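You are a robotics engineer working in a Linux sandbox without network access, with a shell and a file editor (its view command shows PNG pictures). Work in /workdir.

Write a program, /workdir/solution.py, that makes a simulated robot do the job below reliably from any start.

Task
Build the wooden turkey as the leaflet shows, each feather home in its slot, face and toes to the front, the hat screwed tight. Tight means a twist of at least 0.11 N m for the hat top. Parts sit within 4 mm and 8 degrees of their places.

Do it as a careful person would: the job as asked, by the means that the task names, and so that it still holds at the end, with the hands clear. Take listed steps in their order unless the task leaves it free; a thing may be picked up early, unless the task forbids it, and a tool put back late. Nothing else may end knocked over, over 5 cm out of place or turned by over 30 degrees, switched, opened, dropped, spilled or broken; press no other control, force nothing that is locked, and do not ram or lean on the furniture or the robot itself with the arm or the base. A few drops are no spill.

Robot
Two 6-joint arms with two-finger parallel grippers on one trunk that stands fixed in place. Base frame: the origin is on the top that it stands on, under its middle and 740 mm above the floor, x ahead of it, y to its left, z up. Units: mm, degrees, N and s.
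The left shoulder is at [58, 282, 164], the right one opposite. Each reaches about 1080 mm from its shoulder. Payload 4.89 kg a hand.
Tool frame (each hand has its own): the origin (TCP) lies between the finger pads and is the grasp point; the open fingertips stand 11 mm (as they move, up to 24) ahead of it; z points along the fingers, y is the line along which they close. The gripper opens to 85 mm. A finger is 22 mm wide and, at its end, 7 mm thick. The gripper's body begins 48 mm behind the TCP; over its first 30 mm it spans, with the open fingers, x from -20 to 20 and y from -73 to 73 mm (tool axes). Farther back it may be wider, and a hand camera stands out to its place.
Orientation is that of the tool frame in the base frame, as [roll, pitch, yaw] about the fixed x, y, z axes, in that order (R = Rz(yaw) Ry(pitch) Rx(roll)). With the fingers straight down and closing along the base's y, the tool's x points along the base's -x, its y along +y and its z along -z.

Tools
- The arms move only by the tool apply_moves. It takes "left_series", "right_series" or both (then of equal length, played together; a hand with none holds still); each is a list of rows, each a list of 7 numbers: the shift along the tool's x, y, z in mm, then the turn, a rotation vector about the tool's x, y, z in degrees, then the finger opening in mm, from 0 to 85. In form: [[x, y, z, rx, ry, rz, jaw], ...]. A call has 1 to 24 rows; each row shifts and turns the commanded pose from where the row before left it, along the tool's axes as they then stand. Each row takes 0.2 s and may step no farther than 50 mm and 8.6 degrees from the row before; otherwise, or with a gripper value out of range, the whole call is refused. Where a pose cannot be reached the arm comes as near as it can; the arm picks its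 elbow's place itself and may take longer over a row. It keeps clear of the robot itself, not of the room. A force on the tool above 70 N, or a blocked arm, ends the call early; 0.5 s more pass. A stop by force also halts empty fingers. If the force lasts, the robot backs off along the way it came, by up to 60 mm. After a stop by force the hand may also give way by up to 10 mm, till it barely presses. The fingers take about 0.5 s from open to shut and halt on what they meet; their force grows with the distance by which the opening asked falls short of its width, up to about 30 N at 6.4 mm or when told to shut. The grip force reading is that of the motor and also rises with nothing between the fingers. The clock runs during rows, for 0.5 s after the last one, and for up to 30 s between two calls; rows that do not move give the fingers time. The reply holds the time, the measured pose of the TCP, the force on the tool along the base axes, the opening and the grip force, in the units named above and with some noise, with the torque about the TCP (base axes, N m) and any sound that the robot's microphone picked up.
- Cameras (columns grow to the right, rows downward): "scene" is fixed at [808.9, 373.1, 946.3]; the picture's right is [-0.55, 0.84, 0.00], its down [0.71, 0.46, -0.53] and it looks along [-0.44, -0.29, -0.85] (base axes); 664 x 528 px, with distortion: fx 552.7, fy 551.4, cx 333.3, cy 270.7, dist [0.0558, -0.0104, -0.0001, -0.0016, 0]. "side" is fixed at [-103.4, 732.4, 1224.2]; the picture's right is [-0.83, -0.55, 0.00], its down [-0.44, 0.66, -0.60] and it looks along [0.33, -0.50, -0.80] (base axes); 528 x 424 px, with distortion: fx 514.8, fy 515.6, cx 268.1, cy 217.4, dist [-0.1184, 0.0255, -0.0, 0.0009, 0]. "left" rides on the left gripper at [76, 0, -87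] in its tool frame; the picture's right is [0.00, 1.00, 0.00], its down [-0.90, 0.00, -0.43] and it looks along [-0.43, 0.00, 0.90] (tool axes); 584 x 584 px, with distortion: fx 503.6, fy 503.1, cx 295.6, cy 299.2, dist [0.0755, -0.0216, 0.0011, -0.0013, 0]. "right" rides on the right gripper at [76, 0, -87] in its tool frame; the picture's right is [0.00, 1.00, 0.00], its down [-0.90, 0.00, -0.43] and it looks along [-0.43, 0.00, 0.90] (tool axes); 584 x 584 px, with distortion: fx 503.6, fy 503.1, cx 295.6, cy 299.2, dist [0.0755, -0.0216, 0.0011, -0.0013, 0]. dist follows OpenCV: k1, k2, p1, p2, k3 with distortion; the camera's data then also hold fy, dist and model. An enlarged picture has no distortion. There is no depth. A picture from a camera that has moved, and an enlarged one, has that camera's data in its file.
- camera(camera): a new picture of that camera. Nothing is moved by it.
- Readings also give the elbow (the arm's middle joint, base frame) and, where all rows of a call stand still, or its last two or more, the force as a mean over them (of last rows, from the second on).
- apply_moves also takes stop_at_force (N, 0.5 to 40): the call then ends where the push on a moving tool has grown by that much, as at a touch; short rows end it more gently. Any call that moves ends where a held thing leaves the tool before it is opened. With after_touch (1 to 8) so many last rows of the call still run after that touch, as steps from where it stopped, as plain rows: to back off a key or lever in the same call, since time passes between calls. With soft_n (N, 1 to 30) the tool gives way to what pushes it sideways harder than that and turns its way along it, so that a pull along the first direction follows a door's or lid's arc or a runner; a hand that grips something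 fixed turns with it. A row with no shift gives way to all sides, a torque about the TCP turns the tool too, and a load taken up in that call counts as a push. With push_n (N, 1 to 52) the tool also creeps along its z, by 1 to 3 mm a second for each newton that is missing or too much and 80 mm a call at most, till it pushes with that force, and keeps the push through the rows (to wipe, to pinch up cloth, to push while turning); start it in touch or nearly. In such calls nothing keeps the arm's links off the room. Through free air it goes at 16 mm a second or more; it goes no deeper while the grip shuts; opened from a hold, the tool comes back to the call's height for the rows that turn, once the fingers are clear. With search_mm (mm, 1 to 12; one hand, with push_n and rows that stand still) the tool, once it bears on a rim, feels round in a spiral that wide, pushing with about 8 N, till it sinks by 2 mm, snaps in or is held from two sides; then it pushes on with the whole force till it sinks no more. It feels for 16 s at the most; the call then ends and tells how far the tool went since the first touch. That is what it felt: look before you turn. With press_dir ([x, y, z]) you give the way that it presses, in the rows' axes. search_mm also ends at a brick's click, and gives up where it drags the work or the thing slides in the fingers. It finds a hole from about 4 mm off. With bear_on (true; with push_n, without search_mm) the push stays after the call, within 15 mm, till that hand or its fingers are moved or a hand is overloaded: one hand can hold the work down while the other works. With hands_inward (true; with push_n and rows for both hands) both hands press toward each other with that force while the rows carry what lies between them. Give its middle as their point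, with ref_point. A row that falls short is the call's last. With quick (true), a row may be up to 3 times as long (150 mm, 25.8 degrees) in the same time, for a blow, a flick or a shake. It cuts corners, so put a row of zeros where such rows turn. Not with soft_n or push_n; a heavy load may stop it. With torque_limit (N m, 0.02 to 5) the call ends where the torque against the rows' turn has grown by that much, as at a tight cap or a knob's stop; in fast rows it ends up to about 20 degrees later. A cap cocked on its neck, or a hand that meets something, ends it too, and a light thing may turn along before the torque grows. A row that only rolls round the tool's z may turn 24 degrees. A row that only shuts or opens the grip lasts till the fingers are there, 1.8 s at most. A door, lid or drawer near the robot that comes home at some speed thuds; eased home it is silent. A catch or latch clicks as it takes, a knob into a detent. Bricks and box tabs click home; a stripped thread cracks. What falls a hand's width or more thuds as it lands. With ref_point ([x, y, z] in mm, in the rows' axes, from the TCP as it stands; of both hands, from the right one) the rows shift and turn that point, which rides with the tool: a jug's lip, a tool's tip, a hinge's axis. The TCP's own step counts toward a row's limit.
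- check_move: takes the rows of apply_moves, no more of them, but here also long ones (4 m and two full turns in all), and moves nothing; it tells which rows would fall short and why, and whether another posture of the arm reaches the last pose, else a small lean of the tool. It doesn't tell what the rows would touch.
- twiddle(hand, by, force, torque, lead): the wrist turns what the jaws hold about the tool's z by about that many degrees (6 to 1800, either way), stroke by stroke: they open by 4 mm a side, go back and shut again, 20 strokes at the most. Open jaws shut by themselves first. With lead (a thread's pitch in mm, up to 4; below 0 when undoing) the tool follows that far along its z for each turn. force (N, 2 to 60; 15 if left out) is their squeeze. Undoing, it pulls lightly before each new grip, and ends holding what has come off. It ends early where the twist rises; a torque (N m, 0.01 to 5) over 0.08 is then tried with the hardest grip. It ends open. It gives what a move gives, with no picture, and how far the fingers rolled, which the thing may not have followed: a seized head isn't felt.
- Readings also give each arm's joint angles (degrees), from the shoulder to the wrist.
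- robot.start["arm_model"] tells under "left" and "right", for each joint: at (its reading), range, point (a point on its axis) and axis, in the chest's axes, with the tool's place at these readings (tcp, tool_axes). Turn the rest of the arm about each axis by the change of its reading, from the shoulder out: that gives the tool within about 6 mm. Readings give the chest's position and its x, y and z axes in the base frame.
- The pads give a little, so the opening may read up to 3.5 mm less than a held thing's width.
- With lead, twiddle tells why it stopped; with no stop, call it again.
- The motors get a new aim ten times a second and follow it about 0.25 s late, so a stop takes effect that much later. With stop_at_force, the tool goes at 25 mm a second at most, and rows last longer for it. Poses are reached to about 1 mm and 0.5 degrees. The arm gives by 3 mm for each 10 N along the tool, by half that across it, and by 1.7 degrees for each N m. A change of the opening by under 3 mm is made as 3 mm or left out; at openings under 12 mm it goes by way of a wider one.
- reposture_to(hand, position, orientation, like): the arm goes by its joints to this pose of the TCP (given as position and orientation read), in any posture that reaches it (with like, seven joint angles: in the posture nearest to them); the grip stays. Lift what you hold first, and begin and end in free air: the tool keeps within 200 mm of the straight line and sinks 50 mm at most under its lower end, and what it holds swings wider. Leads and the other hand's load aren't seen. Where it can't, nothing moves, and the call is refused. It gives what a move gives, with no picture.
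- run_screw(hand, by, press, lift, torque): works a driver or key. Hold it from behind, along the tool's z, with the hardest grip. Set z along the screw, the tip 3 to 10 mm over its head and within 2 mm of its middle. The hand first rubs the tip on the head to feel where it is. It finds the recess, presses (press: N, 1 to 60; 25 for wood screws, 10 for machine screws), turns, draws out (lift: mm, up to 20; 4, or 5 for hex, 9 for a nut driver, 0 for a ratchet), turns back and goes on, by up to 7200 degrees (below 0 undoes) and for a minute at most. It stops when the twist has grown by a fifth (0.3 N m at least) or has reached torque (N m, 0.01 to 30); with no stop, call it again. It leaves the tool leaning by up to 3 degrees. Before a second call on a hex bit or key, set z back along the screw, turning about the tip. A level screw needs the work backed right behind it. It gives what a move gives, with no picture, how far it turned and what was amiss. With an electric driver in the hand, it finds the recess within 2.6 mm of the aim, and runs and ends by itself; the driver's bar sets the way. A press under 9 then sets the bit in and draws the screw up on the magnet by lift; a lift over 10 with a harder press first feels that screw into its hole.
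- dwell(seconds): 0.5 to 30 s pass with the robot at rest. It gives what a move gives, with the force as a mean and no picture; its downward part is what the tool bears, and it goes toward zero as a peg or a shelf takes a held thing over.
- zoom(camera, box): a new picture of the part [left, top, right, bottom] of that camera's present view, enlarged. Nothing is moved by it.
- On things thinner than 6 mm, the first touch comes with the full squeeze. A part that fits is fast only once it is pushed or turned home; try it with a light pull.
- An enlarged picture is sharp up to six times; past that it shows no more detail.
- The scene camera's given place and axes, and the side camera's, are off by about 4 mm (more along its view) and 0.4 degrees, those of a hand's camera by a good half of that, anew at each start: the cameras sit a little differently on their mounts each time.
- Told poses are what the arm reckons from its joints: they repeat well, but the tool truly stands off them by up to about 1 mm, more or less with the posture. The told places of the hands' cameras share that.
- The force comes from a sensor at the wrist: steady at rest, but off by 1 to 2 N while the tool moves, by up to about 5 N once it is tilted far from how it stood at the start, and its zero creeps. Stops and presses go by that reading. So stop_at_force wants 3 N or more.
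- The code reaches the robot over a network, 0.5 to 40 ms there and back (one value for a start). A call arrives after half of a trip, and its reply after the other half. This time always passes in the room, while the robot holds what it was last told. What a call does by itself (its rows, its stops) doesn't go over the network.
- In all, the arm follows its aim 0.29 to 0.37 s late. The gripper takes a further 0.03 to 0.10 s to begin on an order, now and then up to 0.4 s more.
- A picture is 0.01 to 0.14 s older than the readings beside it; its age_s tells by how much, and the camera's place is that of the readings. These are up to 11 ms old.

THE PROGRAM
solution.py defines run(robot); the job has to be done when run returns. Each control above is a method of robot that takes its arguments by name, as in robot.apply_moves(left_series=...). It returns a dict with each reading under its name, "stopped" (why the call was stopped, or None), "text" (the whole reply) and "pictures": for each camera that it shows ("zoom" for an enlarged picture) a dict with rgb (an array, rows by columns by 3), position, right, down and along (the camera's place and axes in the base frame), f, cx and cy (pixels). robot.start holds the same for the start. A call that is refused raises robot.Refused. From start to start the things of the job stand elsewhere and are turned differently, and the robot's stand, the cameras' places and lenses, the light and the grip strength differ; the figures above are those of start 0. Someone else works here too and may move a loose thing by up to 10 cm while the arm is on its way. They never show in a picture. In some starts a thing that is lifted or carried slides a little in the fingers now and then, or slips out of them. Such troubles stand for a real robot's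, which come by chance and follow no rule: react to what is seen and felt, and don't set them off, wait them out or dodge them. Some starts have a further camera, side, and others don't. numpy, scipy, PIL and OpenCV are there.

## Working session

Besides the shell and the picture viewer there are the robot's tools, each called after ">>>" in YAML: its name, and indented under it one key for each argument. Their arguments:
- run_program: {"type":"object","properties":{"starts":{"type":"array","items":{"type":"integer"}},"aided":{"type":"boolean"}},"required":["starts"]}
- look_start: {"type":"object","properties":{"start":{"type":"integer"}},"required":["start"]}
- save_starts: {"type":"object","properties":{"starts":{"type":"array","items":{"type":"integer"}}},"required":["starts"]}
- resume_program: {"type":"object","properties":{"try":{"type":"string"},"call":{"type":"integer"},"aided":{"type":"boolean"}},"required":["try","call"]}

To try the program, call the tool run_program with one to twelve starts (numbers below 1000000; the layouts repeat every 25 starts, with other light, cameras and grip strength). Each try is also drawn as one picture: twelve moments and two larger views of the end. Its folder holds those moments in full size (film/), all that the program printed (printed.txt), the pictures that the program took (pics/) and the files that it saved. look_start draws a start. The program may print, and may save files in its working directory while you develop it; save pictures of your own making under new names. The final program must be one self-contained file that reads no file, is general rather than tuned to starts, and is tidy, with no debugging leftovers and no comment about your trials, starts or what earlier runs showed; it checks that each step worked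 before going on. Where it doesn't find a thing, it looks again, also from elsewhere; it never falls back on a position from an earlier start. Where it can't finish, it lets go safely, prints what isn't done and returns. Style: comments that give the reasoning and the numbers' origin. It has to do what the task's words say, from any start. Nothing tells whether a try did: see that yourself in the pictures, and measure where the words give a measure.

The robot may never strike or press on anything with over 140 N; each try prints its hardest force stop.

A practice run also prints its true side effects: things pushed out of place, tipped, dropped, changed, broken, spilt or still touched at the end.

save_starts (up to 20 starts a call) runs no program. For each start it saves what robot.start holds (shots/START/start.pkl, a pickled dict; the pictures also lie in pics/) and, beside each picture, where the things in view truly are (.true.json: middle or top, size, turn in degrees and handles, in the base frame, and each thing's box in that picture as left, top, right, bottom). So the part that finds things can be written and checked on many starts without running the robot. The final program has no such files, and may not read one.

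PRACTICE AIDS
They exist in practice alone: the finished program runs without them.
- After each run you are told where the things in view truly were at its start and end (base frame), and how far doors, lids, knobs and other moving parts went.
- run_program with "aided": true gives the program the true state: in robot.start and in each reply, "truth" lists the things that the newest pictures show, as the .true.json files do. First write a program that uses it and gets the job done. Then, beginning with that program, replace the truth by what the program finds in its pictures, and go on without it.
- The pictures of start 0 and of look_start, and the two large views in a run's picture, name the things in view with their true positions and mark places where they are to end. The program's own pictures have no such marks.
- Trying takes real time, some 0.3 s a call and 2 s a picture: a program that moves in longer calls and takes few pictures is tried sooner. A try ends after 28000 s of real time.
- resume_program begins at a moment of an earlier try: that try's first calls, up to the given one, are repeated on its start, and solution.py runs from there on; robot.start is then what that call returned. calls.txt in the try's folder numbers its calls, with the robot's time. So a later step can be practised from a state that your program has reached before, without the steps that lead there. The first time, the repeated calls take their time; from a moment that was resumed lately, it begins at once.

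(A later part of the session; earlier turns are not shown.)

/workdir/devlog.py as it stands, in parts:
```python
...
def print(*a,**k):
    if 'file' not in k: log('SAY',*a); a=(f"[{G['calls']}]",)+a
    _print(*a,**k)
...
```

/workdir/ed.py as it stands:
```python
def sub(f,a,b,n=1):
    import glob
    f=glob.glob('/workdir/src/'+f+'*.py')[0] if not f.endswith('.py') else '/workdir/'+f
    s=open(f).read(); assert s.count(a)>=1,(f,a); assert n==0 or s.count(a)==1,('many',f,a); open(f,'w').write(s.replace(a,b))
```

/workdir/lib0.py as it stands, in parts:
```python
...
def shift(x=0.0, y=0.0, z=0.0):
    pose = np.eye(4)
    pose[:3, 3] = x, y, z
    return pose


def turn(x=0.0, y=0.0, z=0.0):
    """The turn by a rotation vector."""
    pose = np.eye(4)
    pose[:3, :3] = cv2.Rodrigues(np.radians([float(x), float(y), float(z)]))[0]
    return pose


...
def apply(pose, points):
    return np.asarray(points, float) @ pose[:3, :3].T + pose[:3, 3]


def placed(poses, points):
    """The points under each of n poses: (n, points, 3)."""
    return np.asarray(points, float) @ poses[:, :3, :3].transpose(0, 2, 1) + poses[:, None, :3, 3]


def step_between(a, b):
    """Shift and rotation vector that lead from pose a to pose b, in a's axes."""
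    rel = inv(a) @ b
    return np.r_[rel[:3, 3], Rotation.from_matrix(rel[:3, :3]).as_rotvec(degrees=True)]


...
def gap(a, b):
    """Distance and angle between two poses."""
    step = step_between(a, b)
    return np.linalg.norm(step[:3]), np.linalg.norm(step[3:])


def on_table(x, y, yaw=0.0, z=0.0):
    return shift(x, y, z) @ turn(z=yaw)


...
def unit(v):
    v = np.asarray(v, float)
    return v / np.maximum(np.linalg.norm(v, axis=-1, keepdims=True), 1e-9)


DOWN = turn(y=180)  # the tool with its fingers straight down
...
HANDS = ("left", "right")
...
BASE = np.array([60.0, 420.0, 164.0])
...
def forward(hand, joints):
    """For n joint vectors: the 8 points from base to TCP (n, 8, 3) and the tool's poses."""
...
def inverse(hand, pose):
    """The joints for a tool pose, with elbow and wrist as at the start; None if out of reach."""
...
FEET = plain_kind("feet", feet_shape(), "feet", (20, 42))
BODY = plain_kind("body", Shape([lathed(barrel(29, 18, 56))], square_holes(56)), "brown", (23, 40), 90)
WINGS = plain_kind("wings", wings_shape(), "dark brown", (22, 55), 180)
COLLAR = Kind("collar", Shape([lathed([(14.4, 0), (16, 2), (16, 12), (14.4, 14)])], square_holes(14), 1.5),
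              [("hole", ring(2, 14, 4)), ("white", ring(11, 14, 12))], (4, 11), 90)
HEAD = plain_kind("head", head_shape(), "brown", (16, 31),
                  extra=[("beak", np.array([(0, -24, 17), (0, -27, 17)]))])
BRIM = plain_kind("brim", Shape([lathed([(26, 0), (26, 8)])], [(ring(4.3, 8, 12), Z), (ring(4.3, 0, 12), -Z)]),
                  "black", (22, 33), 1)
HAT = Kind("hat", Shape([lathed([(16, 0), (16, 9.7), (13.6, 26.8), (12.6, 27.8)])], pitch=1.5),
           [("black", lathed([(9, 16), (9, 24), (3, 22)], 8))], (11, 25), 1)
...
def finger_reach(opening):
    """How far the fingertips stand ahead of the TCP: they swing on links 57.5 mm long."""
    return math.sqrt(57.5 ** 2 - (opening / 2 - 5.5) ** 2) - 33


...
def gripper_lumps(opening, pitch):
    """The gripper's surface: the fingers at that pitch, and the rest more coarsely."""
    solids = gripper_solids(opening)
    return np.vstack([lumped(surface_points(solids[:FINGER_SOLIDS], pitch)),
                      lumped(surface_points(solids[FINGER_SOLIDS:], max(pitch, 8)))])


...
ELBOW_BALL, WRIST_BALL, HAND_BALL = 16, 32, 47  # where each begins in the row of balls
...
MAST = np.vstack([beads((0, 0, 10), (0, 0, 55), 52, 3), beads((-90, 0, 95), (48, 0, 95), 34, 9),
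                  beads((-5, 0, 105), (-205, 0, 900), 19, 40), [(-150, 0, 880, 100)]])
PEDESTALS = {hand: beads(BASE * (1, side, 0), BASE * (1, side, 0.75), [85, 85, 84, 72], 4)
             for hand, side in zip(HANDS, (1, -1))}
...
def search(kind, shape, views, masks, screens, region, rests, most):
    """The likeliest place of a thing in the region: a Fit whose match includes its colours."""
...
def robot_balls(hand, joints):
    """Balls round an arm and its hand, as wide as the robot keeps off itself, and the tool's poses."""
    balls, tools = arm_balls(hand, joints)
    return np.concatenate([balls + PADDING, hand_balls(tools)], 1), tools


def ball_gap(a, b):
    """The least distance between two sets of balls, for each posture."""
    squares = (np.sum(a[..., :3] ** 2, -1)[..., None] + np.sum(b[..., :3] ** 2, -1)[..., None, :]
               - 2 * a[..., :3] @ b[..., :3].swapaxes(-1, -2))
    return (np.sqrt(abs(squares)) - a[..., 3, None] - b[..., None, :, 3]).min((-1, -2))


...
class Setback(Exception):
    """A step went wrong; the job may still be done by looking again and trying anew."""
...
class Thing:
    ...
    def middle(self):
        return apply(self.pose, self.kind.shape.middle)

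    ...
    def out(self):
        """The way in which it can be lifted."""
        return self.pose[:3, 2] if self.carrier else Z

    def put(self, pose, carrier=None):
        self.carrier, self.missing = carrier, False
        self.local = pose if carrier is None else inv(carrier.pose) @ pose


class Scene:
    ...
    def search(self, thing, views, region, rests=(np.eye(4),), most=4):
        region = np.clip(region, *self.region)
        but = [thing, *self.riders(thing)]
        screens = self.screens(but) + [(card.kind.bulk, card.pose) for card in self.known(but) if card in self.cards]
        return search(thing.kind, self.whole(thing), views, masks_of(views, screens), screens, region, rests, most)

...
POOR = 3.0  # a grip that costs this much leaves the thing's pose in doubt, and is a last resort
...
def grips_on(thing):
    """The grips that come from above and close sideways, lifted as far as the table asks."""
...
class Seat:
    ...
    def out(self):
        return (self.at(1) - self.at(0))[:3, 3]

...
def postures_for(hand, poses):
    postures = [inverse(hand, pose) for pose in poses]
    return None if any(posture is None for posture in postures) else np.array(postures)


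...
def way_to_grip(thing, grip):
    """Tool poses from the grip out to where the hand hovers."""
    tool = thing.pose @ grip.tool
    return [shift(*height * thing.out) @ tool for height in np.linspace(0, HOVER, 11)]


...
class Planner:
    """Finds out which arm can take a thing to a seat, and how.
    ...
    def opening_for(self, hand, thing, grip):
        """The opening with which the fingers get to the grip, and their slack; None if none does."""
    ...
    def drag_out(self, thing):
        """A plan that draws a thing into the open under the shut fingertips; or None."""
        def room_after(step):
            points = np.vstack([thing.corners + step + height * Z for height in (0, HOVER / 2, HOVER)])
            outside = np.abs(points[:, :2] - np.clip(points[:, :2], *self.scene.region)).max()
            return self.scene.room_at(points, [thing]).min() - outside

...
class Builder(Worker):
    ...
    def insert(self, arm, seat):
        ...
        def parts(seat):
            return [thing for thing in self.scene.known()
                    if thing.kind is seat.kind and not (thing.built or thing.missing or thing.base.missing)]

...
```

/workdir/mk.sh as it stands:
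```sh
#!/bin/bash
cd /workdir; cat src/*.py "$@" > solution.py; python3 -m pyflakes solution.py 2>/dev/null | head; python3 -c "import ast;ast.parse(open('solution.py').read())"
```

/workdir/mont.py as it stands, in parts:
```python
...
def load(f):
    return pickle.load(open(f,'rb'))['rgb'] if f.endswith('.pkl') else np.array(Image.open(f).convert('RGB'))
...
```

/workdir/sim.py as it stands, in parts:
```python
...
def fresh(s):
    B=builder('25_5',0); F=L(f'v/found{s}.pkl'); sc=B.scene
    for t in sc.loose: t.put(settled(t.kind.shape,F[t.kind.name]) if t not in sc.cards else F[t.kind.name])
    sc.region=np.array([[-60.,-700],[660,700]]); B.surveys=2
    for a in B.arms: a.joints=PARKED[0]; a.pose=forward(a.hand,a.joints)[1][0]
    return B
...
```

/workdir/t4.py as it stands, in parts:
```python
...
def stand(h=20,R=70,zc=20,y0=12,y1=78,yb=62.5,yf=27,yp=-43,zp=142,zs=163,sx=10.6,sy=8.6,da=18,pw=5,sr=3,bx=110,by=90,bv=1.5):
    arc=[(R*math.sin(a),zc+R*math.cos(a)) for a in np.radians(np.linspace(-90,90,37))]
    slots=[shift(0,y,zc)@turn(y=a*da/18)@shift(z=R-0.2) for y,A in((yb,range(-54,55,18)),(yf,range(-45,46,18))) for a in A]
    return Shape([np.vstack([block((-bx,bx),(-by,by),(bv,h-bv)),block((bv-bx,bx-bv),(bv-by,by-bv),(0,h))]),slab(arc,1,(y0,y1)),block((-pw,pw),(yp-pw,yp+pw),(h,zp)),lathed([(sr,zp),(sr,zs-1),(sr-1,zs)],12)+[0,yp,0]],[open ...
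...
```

```bash
cd /workdir && cat > /tmp/p16.py <<'EOF'


def run(robot):
    import pickle, re
    r0 = robot.dwell(seconds=0.5)
    pose = shift(*r0['left_position']); pose[:3, :3] = Rotation.from_euler("xyz", r0["left_orientation"], degrees=True).as_matrix()
    r = np.random.default_rng(0); out = []
    while len(out) < 1500:
        a, d = np.radians(r.uniform(-100, 40)), r.uniform(85, 135)
        point = BASE * (1, 1, 0) + [d * np.cos(a), d * np.sin(a), r.uniform(8, 25)]
        yaw = np.degrees(a) + 180 + r.uniform(-70, 70)
        P = shift(*point) @ turn(z=yaw) @ turn(y=-r.uniform(25, 75)) @ DOWN @ turn(z=r.choice([0, 0, 180])) @ shift(z=-finger_reach(52))
        q, qh = inverse('left', P), inverse('left', shift(z=100) @ P)
        if q is None or qh is None or abs(q[5]) > 100: continue
        if ball_gap(robot_balls('left', np.array([q, qh]))[0], MAST).min() < 0: continue
        far = shift(50 * np.cos(a), 50 * np.sin(a), 100) @ P
        qf = inverse('left', far)
        if qf is None: continue
        q0 = inverse('left', shift(40, -30, 0) @ pose)
        poses = list(forward('left', np.linspace(q0, qf, 8))[1]) + [shift(z=h) @ P for h in range(100, -1, -10)]
        rows = [[*map(float, step_between(a_, b)), 52.] for a_, b in zip([pose] + poses, poses)]
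        try: t = robot.check_move(left_series=rows)['text']
        except robot.Refused as e: t = 'REFUSED ' + str(e)
        out.append((point, poses, t))
    pickle.dump(out, open('probe.pkl', 'wb')); print(out[0][2], out[1][2])
EOF
./mk.sh /tmp/p16.py
```

```text
(no output)
```

>>> resume_program:
  try: "042_start16"
  call: 384

```text
start 16: the program ran to its end; ended at 599 s after 1501 calls; force stops 0; side effects: none; picture: runs/046_start16/film.png
truly, at the start (base frame, mm): turkey stand middle [240.0, 44.0, 81.0], turned -99.0 degrees; red feather middle [324.0, 266.0, 75.0], turned -99.0 degrees; orange feather middle [350.0, 432.0, 75.0], turned -99.0 degrees; yellow feather middle [400.0, 339.0, 75.0], turned -99.0 degrees; green feather middle [332.0, 321.0, 75.0], turned -99.0 degrees; yellow feather middle [391.0, 284.0, 75.0], turned -99.0 degrees; orange feather middle [341.0, 377.0, 75.0], turned -99.0 degrees; red feather middle [409.0, 394.0, 75.0], turned -99.0 degrees; purple feather middle [484.0, -100.0, 51.0], turned -89.0 degrees; cream feather middle [420.0, -78.0, 51.0], turned -89.0 degrees; blue feather middle [483.0, -52.0, 51.0], turned -89.0 degrees; blue feather middle [418.0, -30.0, 51.0], turned -89.0 degrees; cream feather middle [485.0, -148.0, 51.0], turned -89.0 degrees; purple feather middle [421.0, -126.0, 51.0], turned -89.0 degrees; orange feet middle [421.0, 78.0, 5.0], turned 139.0 degrees; turkey body middle [436.0, -302.0, 28.0], turned -101.0 degrees
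truly, at the end (base frame, mm): turkey stand middle [240.0, 46.0, 81.0], turned -99.0 degrees; red feather middle [317.0, 129.0, 87.0], turned -99.0 degrees; orange feather middle [291.0, -33.0, 113.0], turned 81.0 degrees; yellow feather middle [296.0, -1.0, 129.0], turned -99.0 degrees; green feather middle [302.0, 35.0, 136.0], turned -99.0 degrees; yellow feather middle [308.0, 72.0, 129.0], turned 81.0 degrees; orange feather middle [314.0, 104.0, 113.0], turned -99.0 degrees; red feather middle [286.0, -58.0, 87.0], turned -99.0 degrees; purple feather middle [277.0, 106.0, 84.0], turned -99.0 degrees; cream feather middle [273.0, 83.0, 102.0], turned -99.0 degrees; blue feather middle [264.0, 26.0, 111.0], turned -99.0 degrees; blue feather middle [269.0, 56.0, 111.0], turned -99.0 degrees; cream feather middle [260.0, -1.0, 102.0], turned -99.0 degrees; purple feather middle [256.0, -24.0, 84.0], turned -99.0 degrees; orange feet middle [184.0, 55.0, 25.0], turned -100.0 degrees; turkey body middle [197.0, 52.0, 58.0], turned -9.0 degrees
left hand would fall short: row 9, 10, 11, 12, 13, 14, 15, 16, 17, 18, 19 (row 9: the arm would meet the robot's body; short by 39.0 mm and 0.0 degrees; no clear posture reaches the last pose from here) every row is in reach
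```

```bash
cd /workdir && ./mk.sh && cat > pd.py <<'EOF'
import pickle,re,collections
from lib0 import *
np.set_printoptions(precision=0,suppress=True,linewidth=200)
out=pickle.load(open('runs/046_start16/probe.pkl','rb'))
C=collections.Counter(); free=[]; bound=[]; paths=[]
for point,poses,t in out:
    m=re.search(r'\(row (\d+): ([^;]+); short by ([\d.]+) mm and ([\d.]+)',t)
    if not m: C[t[:40]]+=1; free+=poses[8:]; paths.append((point,poses,True)); continue
    k=int(m[1]); C[k,m[2][-12:]]+=1
    if k>9:
        free+=poses[8:k-1]; bound.append(shift(z=float(m[3]))@poses[k-1]); paths.append((point,poses,False))
print(sorted(C.items(),key=str)); print(len(free),len(bound))
pickle.dump((free,bound,paths),open('/tmp/b2.pkl','wb'))
def feats(P):
    q=inverse('left',P); b=robot_balls('left',q)[0][0]
    pts=apply(P,gripper_lumps(52,4).reshape(-1,3))
    r=np.hypot(*(pts-BASE)[:,:2].T); i=np.argmin(np.where(pts[:,2]<230,r,999))
    sh=forward('left',q)[0][0]; a,c=sh[0],sh[1]+18*unit(sh[1]-sh[0]); s=np.clip((pts-a)@(c-a)/((c-a)@(c-a)),0,1)
    ds=np.linalg.norm(pts-a-s[:,None]*(c-a),axis=1).min()
    return r[i],pts[i,2],ds,np.hypot(*(P[:2,3]-BASE[:2])),P[2,3],ball_gap(b[None,WRIST_BALL-5:],PEDESTALS['left'])[0],ball_gap(b[None,WRIST_BALL+5:],b[:ELBOW_BALL])[0],ball_gap(b[None,HAND_BALL:],b[ELBOW_BALL:WRIST_BALL])[0]
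ok=lambda Ps:[P for P in Ps if inverse('left',P) is not None]
B=np.array([feats(P) for P in ok(bound)]); F=np.array([feats(P) for P in ok(free)])
pickle.dump((B,F),open('/tmp/b3.pkl','wb'))
img=np.full((800,1500,3),255,np.uint8)
for o,(i,j,x0,y0) in enumerate([(0,1,80,0),(3,4,80,0),(5,6,-30,-30)]):
    for A,c in((F,(0,170,0)),(B,(0,0,255))):
        for a in A: 
            x=(a[i]-x0)*5
            if x<490: cv2.circle(img,(int(500*o+x),int(790-(a[j]-y0)*5)),2,c,-1)
    for k in range(0,100,10): cv2.putText(img,str(x0+k),(500*o+5*k,798),0,.4,(0,0,0))
    for k in range(20,160,20): cv2.putText(img,str(y0+k),(500*o,790-5*k),0,.4,(0,0,0))
cv2.imwrite('v/a.png',img)
EOF
python3 pd.py
```

```text
[('every row is in reach', 379), ((10, "robot's body"), 11), ((11, "robot's body"), 2), ((12, "robot's body"), 48), ((13, "robot's body"), 99), ((14, "robot's body"), 93), ((15, "robot's body"), 47), ((16, "robot's body"), 2), ((3, "robot's body"), 1), ((4, "robot's body"), 20), ((5, "robot's body"), 18), ((6, "robot's body"), 54), ((7, "robot's body"), 50), ((8, "robot's body"), 41), ((9, "robot's body"), 635)]
5485 302
```

View /workdir/v/a.png

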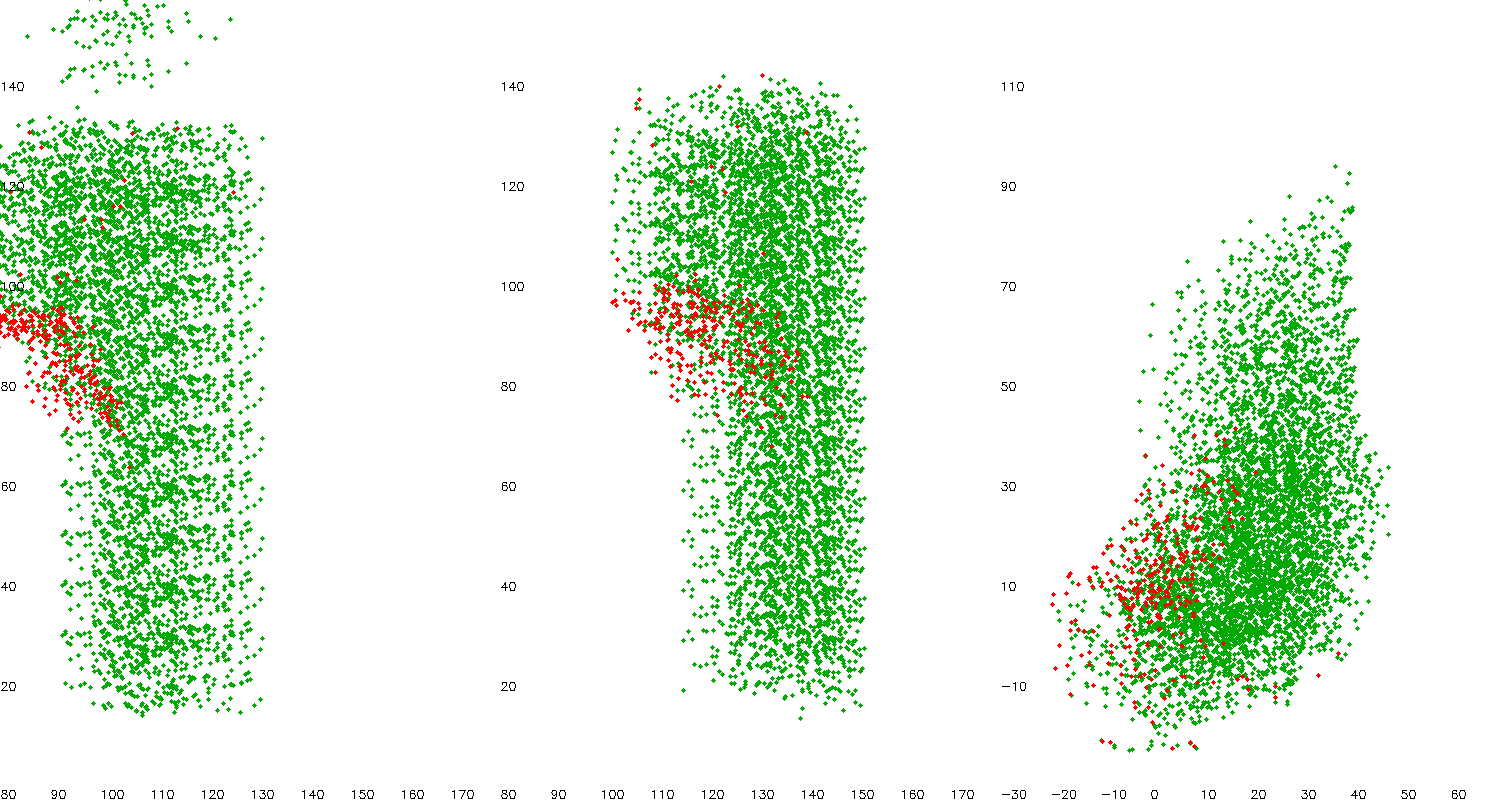

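```bash
cd /workdir && cat > pe.py <<'EOF'
import pickle
from lib0 import *
free,bound,paths=pickle.load(open('/tmp/b2.pkl','rb'))
img=np.full((800,1600,3),255,np.uint8)
L=gripper_lumps(52,4).reshape(-1,3)
def dot(p,c,o): cv2.circle(img,(int(o+250+4*(p[0]-60)),int(250-4*(p[1]-420))),2,c,-1)
for point,poses,ok in paths:
    P=poses[-1]; pts=apply(P,L); pts=pts[pts[:,2]<230]; r=np.hypot(*(pts-BASE)[:,:2].T); p=pts[r.argmin()]
    dot(p,(0,170,0) if ok else (0,0,255),0)
    # radius against tilt and against the angle between the fingers and the radius
    tilt=np.degrees(np.arccos(-P[2,2])); off=np.degrees(np.arccos(np.clip(unit(P[:2,2])@unit(BASE[:2]-point[:2]),-1,1)))
    cv2.circle(img,(int(850+6*(r.min()-70)),int(790-10*(tilt-10))),2,(0,170,0) if ok else (0,0,255),-1)
    cv2.circle(img,(int(1220+6*(r.min()-70)),int(790-10*off)),2,(0,170,0) if ok else (0,0,255),-1)
for r in (75,90,100,110): cv2.circle(img,(250,250),4*r,(150,150,150),1)
for o in (850,1220):
    for k in range(70,131,10): cv2.putText(img,str(k),(o+6*(k-70),798),0,.4,(0,0,0))
cv2.imwrite('v/a.png',img)
EOF
python3 pe.py
```

```text
(no output)
```

View /workdir/v/a.png

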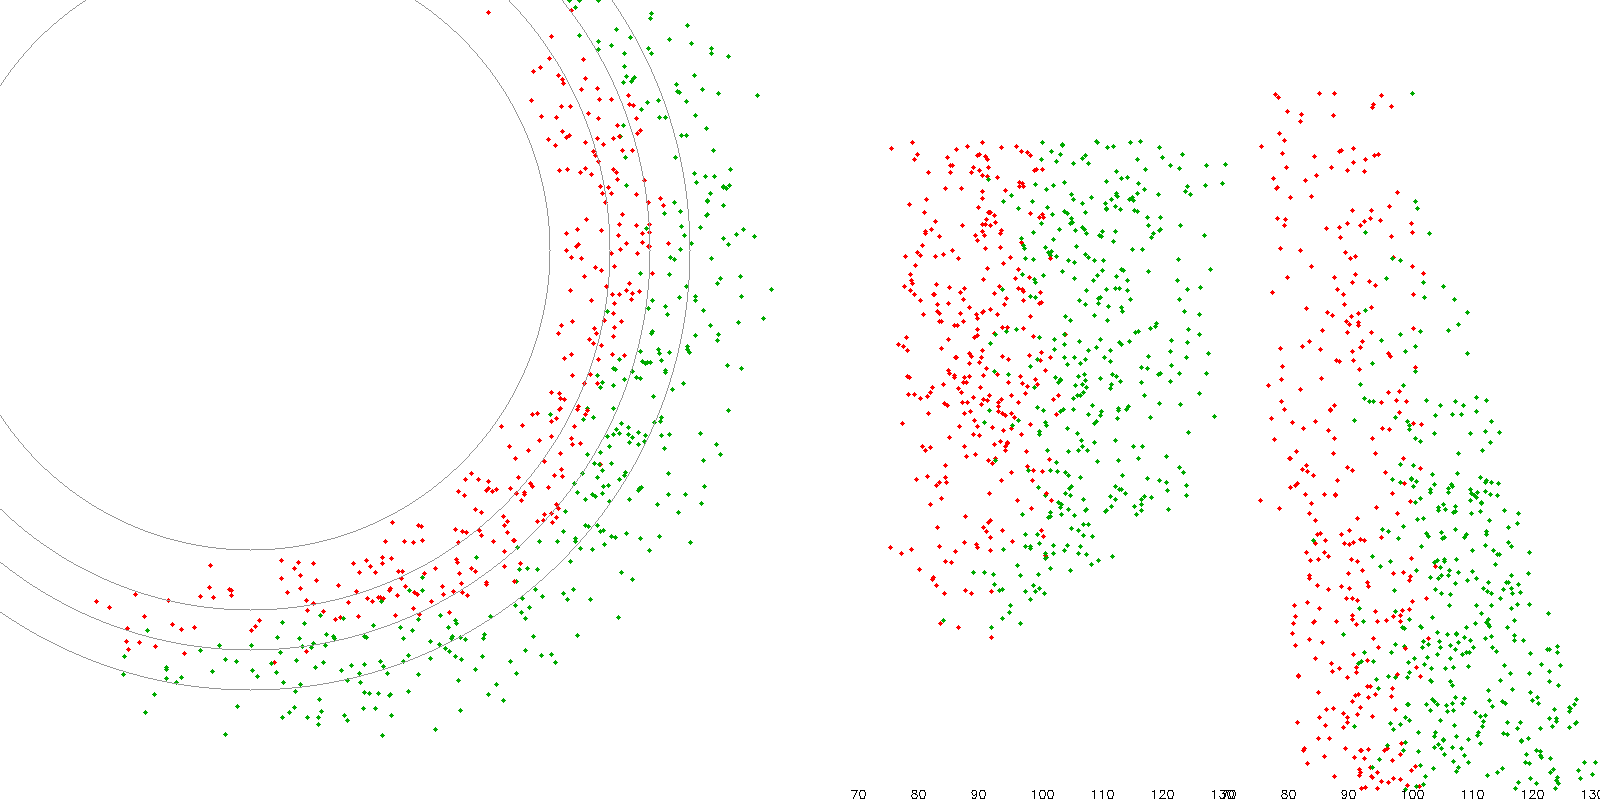

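```bash
cd /workdir && cat > pf.py <<'EOF'
import pickle
from lib0 import *
free,bound,paths=pickle.load(open('/tmp/b2.pkl','rb'))
ok=np.array([p[2] for p in paths]); Ps=np.array([p[1][-1] for p in paths])
def sep(r):
    o=np.argsort(r); e=np.cumsum(ok[o])+(~ok).sum()-np.cumsum(~ok[o]); return f'errors {e.min()} at {r[o][e.argmin()]:.0f}; refused up to {np.sort(r[~ok])[-3:].round()}, free from {np.sort(r[ok])[:3].round()}'
for w in (0,32,52,70,85):
    pts=placed(Ps,gripper_lumps(w,4).reshape(-1,3)); r=np.where(pts[...,2]<130,np.hypot(*(pts-BASE)[...,:2].T).T,999).min(1); print(w,sep(r))
for z in (-20,-10,0,10,20,30):
    for y in (0,15,30,45):
        pts=placed(Ps,[(0,y,z),(0,-y,z)]); print('point',y,z,sep(np.hypot(*(pts-BASE)[...,:2].T).T.min(1)))
EOF
python3 pf.py; cat > /tmp/p16.py <<'EOF'


def run(robot):
    import re
    r0 = robot.dwell(seconds=0.5)
    def P(r):
        pose = shift(*r['left_position']); pose[:3, :3] = Rotation.from_euler("xyz", r["left_orientation"], degrees=True).as_matrix(); return pose
    pose = P(r0)
    def rows_to(a, poses, jaw): return [[*map(float, step_between(x, y)), float(jaw)] for x, y in zip([a] + poses, poses)]
    def test(name, A, jaw):
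        poses = [A] + [shift(z=-5 * k) @ A for k in range(1, 21)]
        t = robot.check_move(left_series=rows_to(pose, poses, jaw))['text']
        m = re.search(r'\(row (\d+): ([^;]+); short by ([\d.]+) mm and ([\d.]+)', t)
        return 'free' if not m else f"z{poses[int(m[1]) - 1][2, 3] + float(m[3]):.0f}"
    for jaw in (5, 32, 52, 85):
        robot.apply_moves(left_series=rows_to(pose, [pose] * 5, jaw))
        print('jaw', jaw, [(d, test('', shift(y=d) @ pose, jaw)) for d in range(-12, 22, 3)])
    def say(n, r): print(n, r['left_position'], r['left_grip_width'], r['left_contact_force'], [l for l in r['text'].split('\n') if 'short' in l]); return P(r)
    now = say('down', robot.apply_moves(left_series=rows_to(pose, [shift(y=1.5, z=-10 * k) @ pose for k in range(11)], 85)))
    now = say('shut', robot.apply_moves(left_series=rows_to(now, [now], 0)))
    for name, d in (('up', (0, 0, 20)), ('down', (0, 0, -2)), ('in', (0, 3, 0)), ('out', (0, -20, 0)), ('side', (10, 0, 0))):
        print(name, robot.check_move(left_series=rows_to(now, [shift(*d) @ now], 0))['text'][:150])
    now = say('lift', robot.apply_moves(left_series=rows_to(now, [shift(z=20 * k) @ now for k in range(1, 6)], 0)))
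    robot.camera(camera='left')
EOF
./mk.sh /tmp/p16.py
```

```text
0 errors 137 at 105; refused up to [121. 121. 123.], free from [91. 93. 94.]
32 errors 76 at 102; refused up to [110. 113. 124.], free from [91. 92. 92.]
52 errors 64 at 100; refused up to [107. 115. 127.], free from [92. 93. 93.]
70 errors 77 at 103; refused up to [111. 119. 131.], free from [91. 92. 92.]
85 errors 91 at 109; refused up to [116. 124. 135.], free from [90. 91. 93.]
point 0 -20 errors 105 at 142; refused up to [152. 153. 154.], free from [133. 133. 134.]
point 15 -20 errors 69 at 137; refused up to [146. 147. 151.], free from [130. 131. 131.]
point 30 -20 errors 76 at 136; refused up to [144. 144. 153.], free from [124. 125. 125.]
point 45 -20 errors 99 at 137; refused up to [144. 147. 156.], free from [117. 117. 117.]
point 0 -10 errors 110 at 134; refused up to [146. 147. 147.], free from [125. 125. 126.]
point 15 -10 errors 70 at 130; refused up to [138. 138. 146.], free from [122. 123. 124.]
point 30 -10 errors 72 at 129; refused up to [136. 139. 149.], free from [118. 118. 119.]
point 45 -10 errors 90 at 131; refused up to [136. 142. 152.], free from [110. 111. 111.]
point 0 0 errors 120 at 131; refused up to [140. 141. 141.], free from [117. 118. 118.]
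point 15 0 errors 70 at 126; refused up to [131. 132. 142.], free from [115. 115. 116.]
point 30 0 errors 66 at 121; refused up to [127. 134. 144.], free from [112. 112. 112.]
point 45 0 errors 90 at 123; refused up to [129. 137. 148.], free from [103. 104. 105.]
point 0 10 errors 134 at 119; refused up to [136. 136. 137.], free from [107. 110. 111.]
point 15 10 errors 80 at 117; refused up to [125. 127. 138.], free from [106. 108. 108.]
point 30 10 errors 67 at 114; refused up to [121. 129. 140.], free from [105. 106. 106.]
point 45 10 errors 91 at 113; refused up to [124. 132. 144.], free from [96. 98. 99.]
point 0 20 errors 147 at 113; refused up to [133. 133. 134.], free from [ 98. 102. 102.]
point 15 20 errors 96 at 110; refused up to [120. 122. 134.], free from [ 96. 100. 100.]
point 30 20 errors 69 at 107; refused up to [116. 124. 136.], free from [96. 99. 99.]
point 45 20 errors 88 at 105; refused up to [118. 128. 140.], free from [89. 93. 93.]
point 0 30 errors 167 at 108; refused up to [128. 129. 132.], free from [89. 93. 93.]
point 15 30 errors 114 at 106; refused up to [117. 117. 129.], free from [87. 92. 92.]
point 30 30 errors 78 at 98; refused up to [112. 119. 132.], free from [87. 91. 92.]
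point 45 30 errors 89 at 97; refused up to [113. 123. 136.], free from [83. 85. 85.]
```

>>> resume_program:
  try: "042_start16"
  call: 384

```text
start 16: the program ran to its end; ended at 570 s after 62 calls; force stops 0; side effects: turkey collar is still touched; picture: runs/047_start16/film.png
truly, at the start (base frame, mm): turkey stand middle [240.0, 44.0, 81.0], turned -99.0 degrees; red feather middle [324.0, 266.0, 75.0], turned -99.0 degrees; orange feather middle [350.0, 432.0, 75.0], turned -99.0 degrees; yellow feather middle [400.0, 339.0, 75.0], turned -99.0 degrees; green feather middle [332.0, 321.0, 75.0], turned -99.0 degrees; yellow feather middle [391.0, 284.0, 75.0], turned -99.0 degrees; orange feather middle [341.0, 377.0, 75.0], turned -99.0 degrees; red feather middle [409.0, 394.0, 75.0], turned -99.0 degrees; purple feather middle [484.0, -100.0, 51.0], turned -89.0 degrees; cream feather middle [420.0, -78.0, 51.0], turned -89.0 degrees; blue feather middle [483.0, -52.0, 51.0], turned -89.0 degrees; blue feather middle [418.0, -30.0, 51.0], turned -89.0 degrees; cream feather middle [485.0, -148.0, 51.0], turned -89.0 degrees; purple feather middle [421.0, -126.0, 51.0], turned -89.0 degrees; orange feet middle [421.0, 78.0, 5.0], turned 139.0 degrees; turkey body middle [436.0, -302.0, 28.0], turned -101.0 degrees
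truly, at the end (base frame, mm): turkey stand middle [240.0, 46.0, 81.0], turned -99.0 degrees; red feather middle [317.0, 129.0, 87.0], turned -99.0 degrees; orange feather middle [291.0, -33.0, 113.0], turned 81.0 degrees; yellow feather middle [296.0, -1.0, 129.0], turned -99.0 degrees; green feather middle [302.0, 35.0, 136.0], turned -99.0 degrees; yellow feather middle [308.0, 72.0, 129.0], turned 81.0 degrees; orange feather middle [314.0, 104.0, 113.0], turned -99.0 degrees; red feather middle [286.0, -58.0, 87.0], turned -99.0 degrees; purple feather middle [277.0, 106.0, 84.0], turned -99.0 degrees; cream feather middle [273.0, 83.0, 102.0], turned -99.0 degrees; blue feather middle [264.0, 26.0, 111.0], turned -99.0 degrees; blue feather middle [269.0, 56.0, 111.0], turned -99.0 degrees; cream feather middle [260.0, -1.0, 102.0], turned -99.0 degrees; purple feather middle [256.0, -24.0, 84.0], turned -99.0 degrees; orange feet middle [184.0, 55.0, 25.0], turned -100.0 degrees; turkey body middle [197.0, 52.0, 58.0], turned -9.0 degrees
jaw 5 [(-12, 'free'), (-9, 'free'), (-6, 'free'), (-3, 'free'), (0, 'free'), (3, 'z80'), (6, 'z88'), (9, 'z93'), (12, 'z99'), (15, 'z100'), (18, 'z100'), (21, 'z124')]
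jaw 32 [(-12, 'free'), (-9, 'free'), (-6, 'free'), (-3, 'free'), (0, 'z83'), (3, 'z88'), (6, 'z93'), (9, 'z98'), (12, 'z100'), (15, 'z100'), (18, 'z100'), (21, 'z100')]
jaw 52 [(-12, 'free'), (-9, 'free'), (-6, 'free'), (-3, 'free'), (0, 'z78'), (3, 'z83'), (6, 'z88'), (9, 'z94'), (12, 'z98'), (15, 'z99'), (18, 'z99'), (21, 'z99')]
jaw 85 [(-12, 'free'), (-9, 'free'), (-6, 'free'), (-3, 'free'), (0, 'free'), (3, 'free'), (6, 'free'), (9, 'free'), (12, 'z74'), (15, 'z79'), (18, 'z84'), (21, 'z89')]
down [65.4, 297.5, 20.2] 85.1 [-0.2, 1.0, 2.2] []
shut [65.5, 297.0, 21.1] 31.5 [0.3, -1.3, 8.3] []
up left hand would fall short: row 1 (row 1: the arm would meet the robot's body; short by 9.0 mm and 0.0 degrees; no clear posture reaches the last pose
down every row is in reach
in every row is in reach
out every row is in reach
side every row is in reach
lift [65.2, 297.2, 31.0] 31.5 [-1.1, 0.5, 1.5] ["left hand out of reach, approached as far as the arm can: row 1 (row 1: the arm would meet the robot's body; short by 9.0 mm and 0.0 degrees)"]
```

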